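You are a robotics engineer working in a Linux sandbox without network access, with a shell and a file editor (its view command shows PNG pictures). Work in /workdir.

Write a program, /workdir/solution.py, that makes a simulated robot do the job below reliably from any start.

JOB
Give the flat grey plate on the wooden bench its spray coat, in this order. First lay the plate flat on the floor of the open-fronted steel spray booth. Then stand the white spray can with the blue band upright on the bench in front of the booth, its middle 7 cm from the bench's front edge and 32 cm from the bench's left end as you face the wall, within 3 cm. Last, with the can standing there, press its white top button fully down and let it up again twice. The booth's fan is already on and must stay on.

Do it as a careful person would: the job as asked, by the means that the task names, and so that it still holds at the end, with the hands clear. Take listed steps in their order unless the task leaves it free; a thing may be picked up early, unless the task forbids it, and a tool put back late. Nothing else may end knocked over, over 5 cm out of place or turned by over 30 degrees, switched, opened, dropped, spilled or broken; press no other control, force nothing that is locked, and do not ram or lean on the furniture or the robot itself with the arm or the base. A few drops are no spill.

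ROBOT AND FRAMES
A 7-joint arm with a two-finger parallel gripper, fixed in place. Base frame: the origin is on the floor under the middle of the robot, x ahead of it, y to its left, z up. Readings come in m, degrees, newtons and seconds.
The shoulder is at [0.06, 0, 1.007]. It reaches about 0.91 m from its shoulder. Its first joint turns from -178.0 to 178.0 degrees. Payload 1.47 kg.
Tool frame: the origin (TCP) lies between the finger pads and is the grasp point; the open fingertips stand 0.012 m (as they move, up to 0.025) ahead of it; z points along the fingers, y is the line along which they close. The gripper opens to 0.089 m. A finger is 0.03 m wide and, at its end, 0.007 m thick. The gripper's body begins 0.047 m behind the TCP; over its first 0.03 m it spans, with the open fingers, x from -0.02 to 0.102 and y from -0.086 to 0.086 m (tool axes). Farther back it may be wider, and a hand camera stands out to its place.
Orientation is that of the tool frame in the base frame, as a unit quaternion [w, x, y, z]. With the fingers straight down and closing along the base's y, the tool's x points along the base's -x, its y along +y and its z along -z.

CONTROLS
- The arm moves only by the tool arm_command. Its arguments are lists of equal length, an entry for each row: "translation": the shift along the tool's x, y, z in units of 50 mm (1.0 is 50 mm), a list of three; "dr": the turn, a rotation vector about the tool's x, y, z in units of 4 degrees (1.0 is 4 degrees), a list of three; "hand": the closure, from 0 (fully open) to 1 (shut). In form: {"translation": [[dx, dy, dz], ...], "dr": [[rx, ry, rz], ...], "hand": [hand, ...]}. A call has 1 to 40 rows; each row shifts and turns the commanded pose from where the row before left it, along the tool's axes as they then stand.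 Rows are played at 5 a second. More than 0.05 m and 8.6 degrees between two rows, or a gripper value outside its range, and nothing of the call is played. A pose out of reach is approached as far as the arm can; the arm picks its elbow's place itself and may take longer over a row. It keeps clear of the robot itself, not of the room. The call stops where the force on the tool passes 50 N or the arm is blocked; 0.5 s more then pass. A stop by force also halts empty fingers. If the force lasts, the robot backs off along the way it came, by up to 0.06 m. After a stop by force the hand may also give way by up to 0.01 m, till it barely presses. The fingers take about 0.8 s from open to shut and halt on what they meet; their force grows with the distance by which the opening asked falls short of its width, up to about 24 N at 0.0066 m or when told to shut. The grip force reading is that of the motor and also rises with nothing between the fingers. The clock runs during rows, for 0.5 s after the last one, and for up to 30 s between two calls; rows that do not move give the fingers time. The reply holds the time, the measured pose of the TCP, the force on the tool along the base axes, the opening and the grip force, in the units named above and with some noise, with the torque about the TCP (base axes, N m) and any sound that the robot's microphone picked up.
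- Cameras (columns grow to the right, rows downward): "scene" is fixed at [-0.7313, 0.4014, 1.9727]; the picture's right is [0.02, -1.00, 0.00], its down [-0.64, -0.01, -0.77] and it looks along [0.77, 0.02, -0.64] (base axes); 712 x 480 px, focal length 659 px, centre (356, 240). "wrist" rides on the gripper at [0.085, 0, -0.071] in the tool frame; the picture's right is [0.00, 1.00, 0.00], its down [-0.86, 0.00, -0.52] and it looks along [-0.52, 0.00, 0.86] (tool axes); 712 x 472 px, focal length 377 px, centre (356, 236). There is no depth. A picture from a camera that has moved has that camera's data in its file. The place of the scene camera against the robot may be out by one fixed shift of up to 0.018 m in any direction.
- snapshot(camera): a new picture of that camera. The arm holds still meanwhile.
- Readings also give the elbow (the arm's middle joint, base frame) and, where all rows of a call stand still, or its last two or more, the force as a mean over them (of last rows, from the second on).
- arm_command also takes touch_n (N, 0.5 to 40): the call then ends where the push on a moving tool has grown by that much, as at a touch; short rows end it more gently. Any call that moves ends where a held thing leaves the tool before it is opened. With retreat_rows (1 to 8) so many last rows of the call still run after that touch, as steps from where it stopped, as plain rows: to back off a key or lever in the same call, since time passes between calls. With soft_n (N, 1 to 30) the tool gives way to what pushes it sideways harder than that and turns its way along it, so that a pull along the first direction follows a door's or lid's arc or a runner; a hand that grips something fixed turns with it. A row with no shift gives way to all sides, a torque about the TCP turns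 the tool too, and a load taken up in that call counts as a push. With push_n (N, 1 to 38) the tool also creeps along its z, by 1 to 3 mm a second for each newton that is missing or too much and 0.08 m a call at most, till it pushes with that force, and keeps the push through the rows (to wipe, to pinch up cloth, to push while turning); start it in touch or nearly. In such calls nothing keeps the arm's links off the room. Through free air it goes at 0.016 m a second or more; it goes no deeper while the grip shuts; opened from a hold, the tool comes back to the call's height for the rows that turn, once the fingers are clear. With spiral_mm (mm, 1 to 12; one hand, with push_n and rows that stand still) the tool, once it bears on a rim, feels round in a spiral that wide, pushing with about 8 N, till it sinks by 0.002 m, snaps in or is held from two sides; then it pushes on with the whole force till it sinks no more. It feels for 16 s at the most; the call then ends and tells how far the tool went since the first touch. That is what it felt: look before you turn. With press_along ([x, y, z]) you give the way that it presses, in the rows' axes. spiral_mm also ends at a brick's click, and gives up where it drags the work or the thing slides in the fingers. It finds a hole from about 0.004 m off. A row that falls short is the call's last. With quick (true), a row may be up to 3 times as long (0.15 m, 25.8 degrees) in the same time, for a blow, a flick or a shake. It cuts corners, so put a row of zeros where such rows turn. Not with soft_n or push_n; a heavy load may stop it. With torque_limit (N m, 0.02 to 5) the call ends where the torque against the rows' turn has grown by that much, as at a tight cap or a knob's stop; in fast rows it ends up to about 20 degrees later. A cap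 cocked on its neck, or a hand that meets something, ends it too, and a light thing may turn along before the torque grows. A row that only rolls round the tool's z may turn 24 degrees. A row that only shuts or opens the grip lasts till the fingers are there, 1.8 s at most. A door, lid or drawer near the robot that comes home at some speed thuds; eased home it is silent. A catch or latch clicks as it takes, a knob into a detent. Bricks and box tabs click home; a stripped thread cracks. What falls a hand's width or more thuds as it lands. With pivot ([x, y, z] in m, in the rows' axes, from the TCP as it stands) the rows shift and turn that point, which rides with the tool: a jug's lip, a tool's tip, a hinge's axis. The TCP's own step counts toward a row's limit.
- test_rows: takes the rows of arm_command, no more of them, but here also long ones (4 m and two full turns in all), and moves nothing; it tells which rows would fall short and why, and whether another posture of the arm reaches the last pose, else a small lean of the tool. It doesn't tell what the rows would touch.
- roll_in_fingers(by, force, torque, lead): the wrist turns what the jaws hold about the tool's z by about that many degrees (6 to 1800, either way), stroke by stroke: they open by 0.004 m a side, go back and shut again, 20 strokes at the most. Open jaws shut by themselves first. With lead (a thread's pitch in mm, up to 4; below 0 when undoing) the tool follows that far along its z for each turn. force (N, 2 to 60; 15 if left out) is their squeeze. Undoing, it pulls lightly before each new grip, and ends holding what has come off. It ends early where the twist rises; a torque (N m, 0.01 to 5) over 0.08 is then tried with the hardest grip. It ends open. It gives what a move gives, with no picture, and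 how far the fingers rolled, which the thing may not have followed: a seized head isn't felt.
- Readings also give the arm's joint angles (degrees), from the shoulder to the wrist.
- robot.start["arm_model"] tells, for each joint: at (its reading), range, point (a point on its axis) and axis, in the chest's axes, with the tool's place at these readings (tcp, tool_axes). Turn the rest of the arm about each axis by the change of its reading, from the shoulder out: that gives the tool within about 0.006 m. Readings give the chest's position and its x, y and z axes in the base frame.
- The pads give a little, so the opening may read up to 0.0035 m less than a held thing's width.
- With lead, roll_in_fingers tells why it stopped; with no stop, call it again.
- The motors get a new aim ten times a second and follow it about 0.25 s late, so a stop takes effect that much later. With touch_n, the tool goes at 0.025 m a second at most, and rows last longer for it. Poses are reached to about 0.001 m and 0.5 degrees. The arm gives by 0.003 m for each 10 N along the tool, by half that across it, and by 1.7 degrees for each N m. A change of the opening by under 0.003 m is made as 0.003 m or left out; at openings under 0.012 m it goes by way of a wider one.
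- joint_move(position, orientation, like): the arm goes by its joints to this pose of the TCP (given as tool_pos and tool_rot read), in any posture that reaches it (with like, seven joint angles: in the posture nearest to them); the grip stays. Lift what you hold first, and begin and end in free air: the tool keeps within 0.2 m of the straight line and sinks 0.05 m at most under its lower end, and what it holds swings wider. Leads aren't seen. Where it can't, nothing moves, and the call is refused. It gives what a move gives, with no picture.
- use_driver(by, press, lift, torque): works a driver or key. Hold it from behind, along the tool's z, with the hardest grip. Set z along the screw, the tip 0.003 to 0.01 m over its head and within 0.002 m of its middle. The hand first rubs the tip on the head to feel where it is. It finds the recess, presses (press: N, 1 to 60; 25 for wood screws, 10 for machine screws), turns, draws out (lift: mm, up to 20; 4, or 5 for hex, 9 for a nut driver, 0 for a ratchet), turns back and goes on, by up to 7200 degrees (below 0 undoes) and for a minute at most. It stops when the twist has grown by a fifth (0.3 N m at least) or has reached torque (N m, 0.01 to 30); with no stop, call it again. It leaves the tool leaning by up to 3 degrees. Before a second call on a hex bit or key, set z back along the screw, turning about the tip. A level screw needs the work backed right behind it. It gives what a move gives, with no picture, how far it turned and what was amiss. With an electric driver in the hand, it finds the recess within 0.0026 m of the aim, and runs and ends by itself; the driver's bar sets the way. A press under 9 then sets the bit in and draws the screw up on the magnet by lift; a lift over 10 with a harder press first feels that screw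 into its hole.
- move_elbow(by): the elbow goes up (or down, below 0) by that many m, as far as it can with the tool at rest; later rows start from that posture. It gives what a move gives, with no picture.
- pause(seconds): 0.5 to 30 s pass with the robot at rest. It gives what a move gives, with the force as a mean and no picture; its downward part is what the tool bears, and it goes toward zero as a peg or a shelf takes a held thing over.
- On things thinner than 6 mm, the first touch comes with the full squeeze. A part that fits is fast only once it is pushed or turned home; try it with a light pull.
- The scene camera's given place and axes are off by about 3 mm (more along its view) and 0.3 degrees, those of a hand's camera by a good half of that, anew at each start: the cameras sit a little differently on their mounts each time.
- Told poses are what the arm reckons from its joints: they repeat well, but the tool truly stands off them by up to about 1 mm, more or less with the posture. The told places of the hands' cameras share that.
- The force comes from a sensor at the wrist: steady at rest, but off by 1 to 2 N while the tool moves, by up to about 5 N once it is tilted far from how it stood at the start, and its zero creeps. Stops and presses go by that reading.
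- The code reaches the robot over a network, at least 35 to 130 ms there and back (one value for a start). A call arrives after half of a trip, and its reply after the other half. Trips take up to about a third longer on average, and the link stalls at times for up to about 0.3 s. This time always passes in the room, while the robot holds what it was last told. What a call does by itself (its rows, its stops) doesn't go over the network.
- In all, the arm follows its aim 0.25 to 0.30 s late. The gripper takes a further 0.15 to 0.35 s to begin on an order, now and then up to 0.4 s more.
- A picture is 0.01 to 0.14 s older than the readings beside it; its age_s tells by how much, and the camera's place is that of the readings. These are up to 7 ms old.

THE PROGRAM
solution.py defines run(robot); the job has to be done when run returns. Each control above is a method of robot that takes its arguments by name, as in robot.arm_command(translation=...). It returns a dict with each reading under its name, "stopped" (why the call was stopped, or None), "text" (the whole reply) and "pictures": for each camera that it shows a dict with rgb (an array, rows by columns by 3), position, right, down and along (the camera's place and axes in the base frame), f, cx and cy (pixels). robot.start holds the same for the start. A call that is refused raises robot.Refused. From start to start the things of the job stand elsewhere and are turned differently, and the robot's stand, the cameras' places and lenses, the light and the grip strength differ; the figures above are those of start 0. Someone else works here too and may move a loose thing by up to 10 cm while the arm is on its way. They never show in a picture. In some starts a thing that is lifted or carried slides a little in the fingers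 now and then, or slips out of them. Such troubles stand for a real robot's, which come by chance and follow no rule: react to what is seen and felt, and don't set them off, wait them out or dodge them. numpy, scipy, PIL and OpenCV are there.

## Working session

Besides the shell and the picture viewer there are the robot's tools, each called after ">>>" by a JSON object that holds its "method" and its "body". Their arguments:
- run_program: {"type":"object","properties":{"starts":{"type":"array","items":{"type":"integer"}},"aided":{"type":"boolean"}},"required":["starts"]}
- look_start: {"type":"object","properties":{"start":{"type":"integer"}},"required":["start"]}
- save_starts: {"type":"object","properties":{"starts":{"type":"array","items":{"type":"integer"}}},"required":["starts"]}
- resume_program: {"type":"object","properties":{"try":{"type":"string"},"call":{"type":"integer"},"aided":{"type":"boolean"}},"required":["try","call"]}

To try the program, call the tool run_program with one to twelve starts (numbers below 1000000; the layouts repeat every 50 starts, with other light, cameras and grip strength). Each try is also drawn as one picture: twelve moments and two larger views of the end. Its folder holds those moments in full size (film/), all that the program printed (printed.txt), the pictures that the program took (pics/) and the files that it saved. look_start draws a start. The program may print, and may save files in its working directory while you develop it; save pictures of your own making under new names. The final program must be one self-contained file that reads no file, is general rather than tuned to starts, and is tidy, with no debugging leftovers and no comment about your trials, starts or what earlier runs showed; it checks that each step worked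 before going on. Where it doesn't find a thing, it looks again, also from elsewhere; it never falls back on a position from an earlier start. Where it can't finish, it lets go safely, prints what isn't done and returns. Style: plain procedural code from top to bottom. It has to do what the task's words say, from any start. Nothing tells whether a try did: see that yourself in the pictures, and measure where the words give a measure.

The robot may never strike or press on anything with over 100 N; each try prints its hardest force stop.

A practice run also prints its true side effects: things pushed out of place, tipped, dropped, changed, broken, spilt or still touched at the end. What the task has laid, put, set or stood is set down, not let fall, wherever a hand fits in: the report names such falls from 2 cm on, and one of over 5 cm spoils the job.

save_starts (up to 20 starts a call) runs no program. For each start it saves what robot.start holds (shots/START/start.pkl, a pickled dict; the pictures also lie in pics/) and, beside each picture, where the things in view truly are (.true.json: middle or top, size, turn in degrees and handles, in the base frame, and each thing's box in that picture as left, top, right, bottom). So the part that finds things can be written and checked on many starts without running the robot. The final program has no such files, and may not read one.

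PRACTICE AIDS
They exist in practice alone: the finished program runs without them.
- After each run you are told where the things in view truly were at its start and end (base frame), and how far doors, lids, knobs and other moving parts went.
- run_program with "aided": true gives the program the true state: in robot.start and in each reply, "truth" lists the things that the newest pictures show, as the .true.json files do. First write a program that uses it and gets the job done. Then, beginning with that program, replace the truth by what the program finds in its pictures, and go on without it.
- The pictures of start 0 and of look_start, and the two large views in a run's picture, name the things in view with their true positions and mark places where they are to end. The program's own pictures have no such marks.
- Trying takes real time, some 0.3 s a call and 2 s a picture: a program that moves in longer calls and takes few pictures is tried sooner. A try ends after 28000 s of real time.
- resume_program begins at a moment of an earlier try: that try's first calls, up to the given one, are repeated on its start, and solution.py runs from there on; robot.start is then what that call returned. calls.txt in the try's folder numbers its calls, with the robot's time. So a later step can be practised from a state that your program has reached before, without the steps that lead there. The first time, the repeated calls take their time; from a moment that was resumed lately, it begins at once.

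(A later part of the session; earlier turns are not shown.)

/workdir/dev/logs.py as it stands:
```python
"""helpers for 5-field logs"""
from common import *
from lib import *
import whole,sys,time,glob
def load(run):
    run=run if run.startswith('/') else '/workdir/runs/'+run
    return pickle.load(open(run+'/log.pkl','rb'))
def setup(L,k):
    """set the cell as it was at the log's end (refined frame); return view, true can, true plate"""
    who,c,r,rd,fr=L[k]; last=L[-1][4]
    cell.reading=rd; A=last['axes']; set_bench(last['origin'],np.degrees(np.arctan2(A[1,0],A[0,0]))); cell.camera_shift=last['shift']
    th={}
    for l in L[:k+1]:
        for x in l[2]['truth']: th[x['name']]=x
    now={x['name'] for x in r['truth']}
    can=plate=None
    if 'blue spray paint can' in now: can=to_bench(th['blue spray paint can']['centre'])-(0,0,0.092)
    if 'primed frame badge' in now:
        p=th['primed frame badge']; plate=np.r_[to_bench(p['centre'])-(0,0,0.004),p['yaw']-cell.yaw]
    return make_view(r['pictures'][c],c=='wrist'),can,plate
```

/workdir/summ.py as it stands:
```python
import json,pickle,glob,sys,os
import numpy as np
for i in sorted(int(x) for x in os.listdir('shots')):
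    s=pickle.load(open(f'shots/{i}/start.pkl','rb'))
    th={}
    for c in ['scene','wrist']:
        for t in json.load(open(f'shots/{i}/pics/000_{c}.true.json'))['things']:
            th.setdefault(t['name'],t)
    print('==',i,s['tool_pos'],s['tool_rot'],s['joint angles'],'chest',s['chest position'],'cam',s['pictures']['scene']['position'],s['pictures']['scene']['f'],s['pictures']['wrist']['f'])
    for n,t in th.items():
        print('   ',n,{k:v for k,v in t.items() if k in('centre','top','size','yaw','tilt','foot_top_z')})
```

```bash
cd /workdir/dev; cat p2_arm.py; cat dbg.py; cat mk.sh
```

```text
# ---------------------------------------------------------------- geometry and planning

def wrap(angle, period=360):
    return (angle + period / 2) % period - period / 2


def heading(yaw):
    return np.array([np.cos(np.radians(yaw)), np.sin(np.radians(yaw)), 0.0])


def tool_axes(pose):
    pose = np.asarray(pose, float)
    angles = np.stack([pose[..., 3], -pose[..., 4], np.full(pose.shape[:-1], 180.0)], -1)
    return Rotation.from_euler("ZYX", angles, degrees=True).as_matrix()


def shifted(pose, along=0.0, up=0.0):
    """The pose moved along its fingers and upward."""
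    return np.r_[pose[:3] + along * tool_axes(pose)[:, 2] + (0, 0, up), pose[3:]]


def set_bench(corner, yaw):
    """Place the bench frame in the robot's base frame."""
    cell.origin, cell.yaw = np.array([corner[0], corner[1], BENCH_HEIGHT]), yaw
    cell.axes = Rotation.from_euler("z", yaw, degrees=True).as_matrix()
    cell.shoulder = to_bench(np.array(cell.reading["chest position"]) + (SHOULDER_AHEAD, 0, 0))


def to_bench(point):
    return (np.asarray(point, float) - cell.origin) @ cell.axes


def bearing(point):
    """The direction from the shoulder to a point."""
    return np.degrees(np.arctan2(point[1] - cell.shoulder[1], point[0] - cell.shoulder[0]))


def tool_frame():
    w, x, y, z = cell.reading["tool_rot"]
    return to_bench(cell.reading["tool_pos"]), cell.axes.T @ Rotation.from_quat([x, y, z, w]).as_matrix()


def tool_pose():
    """The measured pose, its yaw counted the way the last joint is wound."""
    place, axes = tool_frame()
    yaw = np.degrees(np.arctan2(axes[0, 1], -axes[1, 1]))
    lean = np.degrees(np.arctan2(axes[2, 0], -axes[2, 2]))
    wound = bearing(place) - cell.reading["joint angles"][6]
    return np.r_[place, wound + wrap(yaw - wound), lean]


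def present_station():
    return np.r_[tool_pose(), cell.reading["joint angles"]]


def link_frames(joints):
    """Origins and axes of the seven links and the tool, for many postures at once."""
    angles = np.radians(JOINT_ZEROS + JOINT_SIGNS * joints)
    spin = np.zeros(joints.shape + (3, 3))
    spin[..., 0, 0] = spin[..., 1, 1] = np.cos(angles)
    spin[..., 1, 0] = np.sin(angles)
    spin[..., 0, 1] = -spin[..., 1, 0]
    spin[..., 2, 2] = 1
    origin, axes = np.tile(cell.shoulder, (len(joints), 1)), cell.axes.T
    origins, frames = [], []
    for k in range(7):
        origin = origin + axes @ LINK_OFFSETS[k]
        axes = axes @ LINK_TWISTS[k] @ spin[:, k]
        origins.append(origin)
        frames.append(axes)
    return np.stack(origins + [origin + FLANGE_TO_TCP * axes[:, :, 2]], 1), np.stack(frames + [axes], 1)


def follow(joints, poses, rounds):
    """The postures that reach the poses with the least joint motion, and by how much they miss."""
    wanted = tool_axes(poses)
    for _ in range(rounds):
        origins, frames = link_frames(joints)
        turn = Rotation.from_matrix(wanted @ frames[:, 7].transpose(0, 2, 1)).as_rotvec()
        error = np.hstack([poses[:, :3] - origins[:, 7], turn])
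        axes = frames[:, :7, :, 2] * JOINT_SIGNS[:, None]
        rates = np.concatenate([np.cross(axes, origins[:, 7:] - origins[:, :7]), axes], 2)
        gram = rates.transpose(0, 2, 1) @ rates + 1e-4 * np.eye(6)
        step = np.degrees(rates @ np.linalg.solve(gram, error[..., None]))[..., 0]
        joints = joints + step / np.maximum(1, np.abs(step).max(1, keepdims=True) / 25)
    return joints, np.linalg.norm(error[:, :3], axis=1) + 0.2 * np.linalg.norm(turn, axis=1)


def clearance(joints, things, load=()):
    """The least distance from the arm and its load to the room, for many postures.

    Things are rounded boxes (low corner, high corner, radius); the load is a list of balls.
    """
    origins, frames = link_frames(joints)
    links, middles, radii = (np.array(column) for column in zip(*ARM_BALLS, *FINGER_BALLS, *load))
    points = origins[:, links] + np.einsum("nbij,bj->nbi", frames[:, links], middles)
    robot = [(to_bench(low), to_bench(high), radius) for low, high, radius in MAST]
    robot.append((cell.shoulder - (0, 0, 1), cell.shoulder, 0.07))
    solids = [(*box, 0.0) for box in FIXTURES] + robot + list(things)
    low, high, rounding = (np.array(column) for column in zip(*solids))
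    outside = np.maximum(np.maximum(low - points[:, :, None], points[:, :, None] - high), 0)
    gaps = np.sqrt(np.einsum("nbsi,nbsi->nbs", outside, outside)) - rounding - radii[:, None]
    gaps[:, len(ARM_BALLS):, 0] = 1.0  # fingers and load may come down to the bench
    return gaps.min((1, 2))


def joint_room(joints):
    return np.minimum(joints - JOINT_LOW, JOINT_HIGH - joints).min(1)


def strain(joints, miss, things, load=(), least_gap=0.007):
    """How cramped postures are; infinite where unusable.

    An easy posture has clearance, room in the joints, the elbow up and the wrist away from the first axis.
    """
    gap, room = clearance(joints, things, load), joint_room(joints)
    origins = link_frames(joints)[0] - cell.shoulder
    elbow_rise, wrist_out = origins[:, 3, 2], np.hypot(origins[:, 4, 0], origins[:, 4, 1])
    shunned = [(15 - np.abs(joints - posture).max(1)) / 3 for posture in cell.refused]
    tightness = (np.maximum(0.05 - gap, 0) / 0.022) ** 2
    shortfalls = [tightness, (22 - room) / 15, (0.15 - elbow_rise) / 0.15, (0.15 - wrist_out) / 0.03, *shunned]
    usable = (gap > least_gap) & (room > 0) & (wrist_out > 0.075) & (miss < 0.002)
    return np.where(usable, (np.maximum(shortfalls, 0) ** 2).sum(0), np.inf)


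def slide(joints, firsts, lasts, things, least_gap=0.007):
    """The greatest strain on short straight moves in rows, where the arm places its elbow itself."""
    worst = np.zeros(len(joints))
    for share in (0.25, 0.5, 0.75, 1):
        joints, miss = follow(joints, firsts + share * (lasts - firsts), 3)
        worst = np.maximum(worst, strain(joints, miss, things, least_gap=least_gap))
    return worst


def swing_elbow(joints):
    return joints + rng.normal(0, (35, 0, 30, 0, 15, 0, 15), joints.shape)


def goals_at(poses, dislikes, things, load=(), then=None, variety=0.8):
    """Stations of low cost at the poses, with the elbow in various places, and their costs.

    then gives, for each pose, the end of the straight move that is to follow, and the things to mind on it.
    """
    poses = np.array(poses, float)
    wrists = poses[:, :3] - 0.25 * tool_axes(poses)[:, :, 2]
    out = bearing(poses.T) + wrap(bearing(wrists.T) - bearing(poses.T))
    joints = np.tile([0.0, -10, 0, 110, 0, 80, 0], (len(poses), 1))
    joints[:, 0], joints[:, 6] = wrap(out + cell.yaw), out - poses[:, 3]
    joints = follow(joints, poses, 14)[0]
    which = np.tile(np.arange(len(poses)), max(10, 600 // len(poses)))
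    joints, miss = follow(swing_elbow(joints[which]), poses[which], 9)
    costs = strain(joints, miss, things, load)
    if then is not None:
        costs = np.maximum(costs, slide(joints, poses[which], np.array(then[0])[which], then[1]))
    costs += np.array(dislikes)[which]
    best = np.argsort(costs + rng.uniform(0, variety, len(costs)))[:40]
    best = best[np.isfinite(costs[best])]
    return np.c_[poses[which], joints][best], costs[best]


def leg_length(step):
    """The length of a step between stations, with turns of the tool and the joints counted as way."""
    way = np.linalg.norm(step[..., :3], axis=-1) + 0.0015 * np.abs(step[..., 3:5]).sum(-1)
    return np.maximum(way, 0.003 * np.abs(step[..., 5:]).max(-1))


def make_leg(first, last, things, load, least_gap):
    """Closely spaced stations on the straight line between two stations, and the cost of that way."""
    count = int(leg_length(last - first) / 0.022) + 1
    stations = np.linspace(first, last, count + 1)
    stations[:, 5:], miss = follow(stations[:, 5:], stations[:, :5], 5)
    steps = leg_length(np.diff(stations, axis=0))
    cost = steps @ (1 + strain(stations[1:, 5:], miss[1:], things, load, least_gap)) + 0.05
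    return stations[1:], cost if steps.max() < 0.04 else np.inf


def scatter(stations, spread, load):
    """Stations at random detours from the given ones; a load stays level and over the bench."""
    count = len(stations)
    detours = rng.uniform(*spread, (count, 5)) * (rng.random((count, 5)) < (0.5, 0.8, 0.6, 0.5, 0.4))
    vias = np.c_[stations[:, :5] + detours * ((1, 1, 0, 1, 0) if load else 1), stations[:, 5:]]
    if load:
        vias[:, 1] = np.maximum(vias[:, 1], rng.uniform(0.04, 0.09, count))
    vias[::2, 5:] = swing_elbow(vias[::2, 5:])
    vias[:, 5:], miss = follow(vias[:, 5:], vias[:, :5], 9)
    return vias[miss < 0.002]


def search_route(here, vias, goals, goal_costs, things, load):
    """The cost and the stations of a cheap way over the vias to one of the goals.

    Legs are tested as they are needed, and the longer the search takes, the shorter the legs it tries.
    """
    least_gap = min(0.007, clearance(here[None, 5:], things, load)[0] - 0.002)
    nodes = np.vstack([here, goals, vias])
    strains = np.r_[0, strain(nodes[1:, 5:], 0, things, load)]
    nodes, strains = nodes[np.isfinite(strains)], strains[np.isfinite(strains)]
    lengths = leg_length(nodes[:, None] - nodes)
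    hopes = lengths * (1.2 + (strains[:, None] + strains) / 2) + 0.05
    known, tested, legs = np.full(hopes.shape, np.inf), np.zeros(hopes.shape, bool), {}
    for turn in range(150):
        settle = turn >= 50 and np.isfinite(dijkstra(known, indices=0)[1:len(goals) + 1].min())
        guesses = np.where(tested | settle, known, hopes + (1 + turn / 4) * lengths ** 2)
        totals, before = dijkstra(guesses, indices=0, return_predecessors=True)
        totals = totals[1:len(goals) + 1] + goal_costs
        if not np.isfinite(totals.min()):
            break
        path = [1 + totals.argmin()]
        while path[0]:
            path.insert(0, before[path[0]])
        pairs = list(zip(path, path[1:]))
        if all(tested[pair] for pair in pairs):
            return totals.min(), np.vstack([legs[pair] for pair in pairs])
        for pair in set(pairs) - set(legs):
            tested[pair] = True
            legs[pair], known[pair] = make_leg(*nodes[list(pair)], things, load, least_gap)
    return np.inf, []


def plan_route(poses, dislikes, things, load=(), then=None):
    """Stations up to the best of the poses that can be reached; none if there is no free way."""
    here = present_station()
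    for variety in (0.8, 3, 10, 30):
        goals, costs = goals_at(poses, dislikes, things, load, then, variety)
        if not len(goals):
            continue
        shares = rng.uniform(-0.3, 1.3, (700, 1)) + rng.normal(0, 0.25, (700, 1)) * (np.arange(12) >= 3)
        vias = scatter(here + (rng.choice(goals, 700) - here) * shares.clip(0, 1), WIDE_DETOURS, load)
        best = search_route(here, vias, goals, costs, things, load)
        if not len(best[1]):
            continue
        for _ in range(3):
            vias = np.vstack([best[1], scatter(rng.choice(np.vstack([here, best[1]]), 250), NARROW_DETOURS, load)])
            best = min(best, search_route(here, vias, goals, costs, things, load), key=lambda found: found[0])
        return best[1]
    return []


def next_stop(route, things):
    """How many stations of the route the arm can cover in one short, free move of its joints."""
    joints = np.array(cell.reading["joint angles"])
    for count in range(min(len(route), 7), 1, -1):
        if clearance(np.linspace(joints, route[count - 1, 5:], 2 * count), things).min() > 0.03:
            return count
    return 1


# ---------------------------------------------------------------- moving

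def play(keys, step, turn, **options):
    """Move through key poses in rows of at most step metres and turn degrees; return why it stopped."""
    last, (place, axes) = tool_pose(), tool_frame()
    shifts, turns = [], []
    for key in keys:
        change = key - last
        count = int(max(np.linalg.norm(change[:3]) / step, np.linalg.norm(change[3:]) / turn)) + 1
        for k in range(1, count + 1):
            pose = last + change * k / count
            shifts.append(((pose[:3] - place) @ axes / 0.05).tolist())
            turns.append((Rotation.from_matrix(axes.T @ tool_axes(pose)).as_rotvec(degrees=True) / 4).tolist())
            place, axes = pose[:3], tool_axes(pose)
        last = key
    shifts.append([0.0] * 3)
    turns.append([0.0] * 3)
    for k in range(0, len(shifts), 40):
        cell.reading = cell.robot.arm_command(translation=shifts[k:k + 40], dr=turns[k:k + 40],
                                              hand=[cell.hand] * len(shifts[k:k + 40]), **options)
        if cell.reading["stopped"] or "out of reach" in cell.reading["text"]:
            return cell.reading["stopped"] or "out of reach"
    return None


def set_hand(closure):
    cell.hand = closure
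    cell.reading = cell.robot.arm_command(translation=[[0, 0, 0]] * 5, dr=[[0, 0, 0]] * 5, hand=[closure] * 5)


def resting_force():
    cell.reading = cell.robot.pause(seconds=0.5)
    return np.array(cell.reading["wrist_force"])


def slide_to(pose, things):
    """Move straight to a nearby pose if the way is free; say whether the hand got there."""
    free = slide(np.array([cell.reading["joint angles"]]), tool_pose()[None], pose[None], things, 0.002)
    return np.isfinite(free[0]) and not play([pose], 0.012, 4)


def move_joints(station):
    """Go by the joints to a station; say whether the arm took on that posture."""
    x, y, z, w = Rotation.from_matrix(cell.axes @ tool_axes(station[:5])).as_quat().tolist()
    try:
        cell.reading = cell.robot.joint_move(position=(cell.origin + cell.axes @ station[:3]).tolist(),
                                             orientation=[w, x, y, z], like=station[5:].tolist())
    except cell.robot.Refused:
        return False
    return np.abs(cell.reading["joint angles"] - station[5:]).max() < 45


def hop(station):
    """Go to a nearby station; say whether the hand got there. A posture that the arm declines is shunned."""
    before = present_station()
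    if not move_joints(station):
        cell.refused.append(station[5:])
        if joint_room(present_station()[None, 5:])[0] < -10:
            move_joints(before)
        return False
    return not cell.reading["stopped"]


def travel(poses, dislikes, things, then=None):
    """Take the empty hand on a free route to the best of the poses, and return that one."""
    for _ in range(5):
        route = plan_route(poses, dislikes, things, then=then)
        while len(route):
            count = next_stop(route, things)
            if not hop(route[count - 1]):
                break
            if count == len(route):
                return route[-1, :5]
            route = route[count:]
    raise Trouble("the hand found no free way")




# ---- development wrapper
import pickle, time, traceback
np.set_printoptions(precision=4, suppress=True, linewidth=200)
LOG = []
_f = open('log.txt', 'w')
def say(*a): print(*a, file=_f, flush=True)
class Proxy:
    def __init__(self, robot):
        self.r, self.start, self.Refused = robot, robot.start, robot.Refused
        self.th = {t['name']: t for t in robot.start.get('truth', [])}
        self.n = 0
    def __getattr__(self, name):
        def call(**k):
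            try:
                r = getattr(self.r, name)(**k); self.n += 1
            except self.Refused as e:
                say('REFUSED', name, e, k.get('like'), 'from', cell.reading['joint angles'], 'gap', clearance(np.array([k['like']]), []) if 'like' in k else '')
                raise
            who = '>'.join(f.name for f in traceback.extract_stack()[-6:-1] if f.name not in ('wrapped', 'run', 'job', '<module>'))
            if name == 'snapshot':
                p = dict(r['pictures'][k['camera']])
                LOG.append((who, k['camera'], dict(pictures={k['camera']: p}, truth=r.get('truth', [])), dict(cell.reading, pictures=None, can=getattr(cell, 'can', None), plate=getattr(cell, 'plate', None)),
                            dict(origin=getattr(cell, 'origin', None), axes=getattr(cell, 'axes', None), shift=cell.camera_shift)))
                s = ''
                for t in r.get('truth', []):
                    self.th[t['name']] = t
                    if hasattr(cell, 'origin') and t['name'][:5] in ('blue ', 'prime', 'box o'):
                        s += f" | {t['name'][:5]} {to_bench(t['centre']).round(3)} yaw {wrap(t['yaw'] - np.degrees(np.arctan2(cell.axes[1, 0], cell.axes[0, 0])), 180):.0f} tilt {t['tilt']}"
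                    if t['name'] == 'spray can button': s += f" btn {t.get('now')}"
                say(f'#{self.n} PIC {len(LOG) - 1} {k["camera"]} {who}{s}')
            else:
                old = cell.reading; cell.reading = r
                pose = tool_pose() if hasattr(cell, 'origin') else None
                gap = clearance(np.array([r['joint angles']], float), [])[0] if pose is not None else 0
                cell.reading = old
                say(f'#{self.n} {name[:5]} {who} t{r["clock"]} {pose} J{np.int32(r["joint angles"])} F{r["wrist_force"]} M{r["moment"]} g{r["finger_gap"]}/{r["finger_force"]} c{gap:.3f}',
                      ('STOP ' + r['stopped'][:70]) if r['stopped'] else '', 'REACH' if 'out of reach' in r['text'] and name != 'move_elbow' else '',
                      [l for l in r['text'].split('\n') if 'sound' in l.lower() or 'heard' in l.lower()] or '')
            return r
        return call
def _trace(name):
    f = globals()[name]
    def wrapped(*a, **k):
        t = time.process_time(); r = f(*a, **k)
        say(f'   {name} ({time.process_time() - t:.1f}s) ->', (len(r), r[-1][:5] if len(r) else None) if name == 'plan_route' else (len(r), np.min([c[0] for c in r], 0), np.max([c[1] for c in r], 0)) if name == 'find_clutter' and r else [f'{x[0]} {x[1]:.2f} {x[2]}' for x in r] if name.endswith('fits') else str(r).replace('\n', ''))
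        return r
    globals()[name] = wrapped
for _n in ('can_fits', 'plate_fits', 'find_clutter', 'plan_route', 'fit_bench', 'calibrate_camera', 'reach_can', 'reach_plate', 'push_button', 'lift', 'carry'):
    _trace(_n)
_set_down = set_down
def set_down():
    if hasattr(cell, 'origin'): look()
    _set_down()
job = run
def run(robot):
    p = Proxy(robot)
    try:
        job(p)
    finally:
        if 'spray booth floor' in p.th and hasattr(cell, 'origin'):
            b = p.th['spray booth floor']
            say('FRAME error at can spot', (to_bench(np.array(b['top']) - 0.29 * heading(b['yaw'] + 90))[:2] - CAN_SPOT) * 1000)
        pickle.dump(LOG, open('log.pkl', 'wb'))
#!/bin/sh
cd /workdir/dev
if [ "$1" = final ]; then cat p1_head.py p2_arm.py p3_see.py p4_job.py > ../solution.py; else cat p1_head.py p2_arm.py p3_see.py p4_job.py dbg.py > ../solution.py; fi
python -m pyflakes ../solution.py 2>/dev/null; python -c "import ast;ast.parse(open('../solution.py').read())"
```

```bash
cd /workdir; ls runs | tail -15; cat dev/summ.py; python dev/summ.py 010; cat dev/t_plate.py; cat dev/t_plate2.py
```

```text
009_start21
009_start25
009_start4
009_start7
009_start8
010_start1
010_start13
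010_start19
010_start21
010_start22
010_start3
010_start6
010_start7
010_start8
010_start9
"""short account of runs: python summ.py 010"""
import sys,glob,re,numpy as np
for d in sorted(sum([glob.glob(f'/workdir/runs/{a}*') for a in sys.argv[1:]],[]),key=lambda d:(d[14:17],int(d.split('start')[1]))):
    try: T=open(d+'/log.txt').read()
    except OSError: continue
    c=lambda p:len(re.findall(p,T))
    clock=re.findall(r' t([\d.]+) ',T)[-1]; gaps=[float(x) for x in re.findall(r' c(-?[\d.]+) ',T)[3:]]
    P=lambda name:[np.array(x.split(),float) for x in re.findall(name+r' \[([^\]]*)\]',T)]
    pl,cn,bx=P('prime'),P('blue '),P('box o')
    flips=sum(int(j.split()[5])<0 for j in re.findall(r' J\[([^\]]*)\]',T))
    print(d[14:],open(d+'/printed.txt').read().strip().split('\n')[-1][:60 if 'Done' not in open(d+'/printed.txt').read() else 4],f't{clock} pics {c("PIC")} ref {c("REFUSED")} flip {flips} carryF {c("carry .* False")} liftF {c("lift .* False")} lifts {c("   lift ")} canF {c("reach_can .* False")} plF {c("reach_plate .* None")} btn {c("push_button .* True")}/{c("push_button .* False")} noroute {c("(0, None)")} seeksurv {c("seek>survey>look")} reach {c("REACH")} minc {min(gaps):.3f}',
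          '|',pl[2][:2] if len(pl)>2 else '',bx[-1][:2] if bx else '','->',pl[-1] if pl else '',cn[-1] if cn else '')
010_start1 Done t294.7 pics 25 ref 0 flip 0 carryF 0 liftF 0 lifts 3 canF 0 plF 0 btn 2/0 noroute 0 seeksurv 0 reach 0 minc 0.020 | [0.869 0.162] [1.02  0.119] -> [0.331 0.357 0.008] [0.319 0.071 0.092]
010_start3 Done t282.6 pics 25 ref 0 flip 0 carryF 0 liftF 0 lifts 3 canF 0 plF 0 btn 2/0 noroute 0 seeksurv 0 reach 0 minc 0.025 | [0.849 0.161] [1.087 0.122] -> [0.331 0.356 0.008] [0.319 0.069 0.092]
010_start6 Done t267.1 pics 25 ref 0 flip 0 carryF 0 liftF 0 lifts 3 canF 0 plF 0 btn 2/0 noroute 0 seeksurv 0 reach 0 minc 0.024 | [0.707 0.125] [1.056 0.123] -> [0.328 0.352 0.008] [0.321 0.069 0.092]
010_start7 Done t302.0 pics 27 ref 0 flip 0 carryF 1 liftF 0 lifts 4 canF 0 plF 0 btn 2/0 noroute 0 seeksurv 1 reach 0 minc 0.021 | [1.002 0.117] [1.121 0.12 ] -> [0.329 0.355 0.008] [0.32  0.071 0.092]
010_start8 Done t269.3 pics 25 ref 0 flip 0 carryF 0 liftF 0 lifts 3 canF 0 plF 0 btn 2/0 noroute 0 seeksurv 0 reach 0 minc 0.017 | [1.07  0.116] [1.243 0.121] -> [0.33  0.355 0.008] [0.32  0.07  0.092]
010_start9 Done t377.6 pics 37 ref 0 flip 0 carryF 3 liftF 0 lifts 7 canF 0 plF 1 btn 2/0 noroute 0 seeksurv 0 reach 0 minc 0.012 | [0.831 0.065] [1.162 0.158] -> [0.333 0.355 0.008] [0.317 0.073 0.092]
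010_start13 Done t315.0 pics 35 ref 0 flip 0 carryF 4 liftF 0 lifts 8 canF 0 plF 0 btn 2/0 noroute 0 seeksurv 1 reach 0 minc 0.023 | [0.773 0.163] [1.113 0.12 ] -> [0.331 0.356 0.008] [0.321 0.071 0.092]
010_start19 Stopped because the plate could not be brought into the boot t279.2 pics 57 ref 0 flip 0 carryF 0 liftF 0 lifts 1 canF 0 plF 10 btn 0/0 noroute 0 seeksurv 21 reach 0 minc 0.024 | [0.485 0.112] [1.003 0.12 ] -> [0.489 0.109 0.004] [0.189 0.076 0.092]
010_start21 Done t383.7 pics 47 ref 0 flip 0 carryF 6 liftF 1 lifts 11 canF 0 plF 1 btn 2/0 noroute 0 seeksurv 0 reach 0 minc 0.012 | [0.662 0.226] [1.09 0.12] -> [0.33  0.355 0.008] [0.321 0.07  0.092]
010_start22 Done t268.9 pics 26 ref 0 flip 0 carryF 0 liftF 0 lifts 3 canF 0 plF 0 btn 2/0 noroute 0 seeksurv 0 reach 0 minc 0.017 | [0.693 0.235] [1.05 0.12] -> [0.33  0.355 0.008] [0.319 0.07  0.092]
from logs import *
FP=whole.fit_plate; got=[]
def fp(v,g):
    r=FP(v,g); got.append(r); return r
whole.fit_plate=fp
rows=[]
for d in sorted(sum([glob.glob('/workdir/runs/'+a) for a in sys.argv[2:]],[])):
    try: L=load(d)
    except Exception: continue
    for k,l in enumerate(L):
        if l[1]!='wrist' or k<2 or 'set_down' in l[0]: continue
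        v,can,pl=setup(L,k)
        if pl is None: continue
        got.clear(); r=find_plate(v,pl+(0.003,-0.002,0,1.5) if 'plate' in l[0] else None)
        vis=plate_outline(pl,v); vis=(vis[2]&in_sight(v,vis[0][None])[0]).mean()
        for val,share,count in got:
            e=val-pl; e[3]=wrap(e[3],180); rows.append((d[-11:],k,l[0][-22:],vis,np.linalg.norm(can[:2]-pl[:2]) if can is not None else 1,e,share,count,val,r is not None and np.allclose(val,r)))
pickle.dump(rows,open(sys.argv[1],'wb'))
import pickle,sys,numpy as np
np.set_printoptions(precision=4,suppress=True,linewidth=200)
rows=sum([pickle.load(open(f,'rb')) for f in sys.argv[1:]],[])
good=lambda r:np.hypot(*r[5][:2])<0.012 and abs(r[5][3])<6
print('false fits'); 
for r in sorted([r for r in rows if not good(r) and r[7]>40],key=lambda r:-r[6])[:14]: print(*r[:3],'vis %.2f'%r[3],r[8],'share %.2f'%r[6],r[7],'CHOSEN' if r[9] else '')
pics={}
for r in rows: pics.setdefault(r[:2],[]).append(r)
print('visible, uncovered plate: worst')
o=[]
for k,R in pics.items():
    if R[0][3]>0.8 and R[0][4]>0.15:
        G=[r for r in R if good(r)]; b=max(G,key=lambda r:r[6]*r[7]) if G else None
        o.append((b[6] if b else 0,k,R[0][2],round(R[0][3],2),b and b[5],b and b[7]))
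for x in sorted(o,key=lambda x:x[0])[:22]: print('%.2f'%x[0],*x[1:])
print(len(o)); E=np.array([x[4] for x in o if x[4] is not None]); print('abs err 50/90/max',np.percentile(np.abs(E),[50,90,100],axis=0))
```

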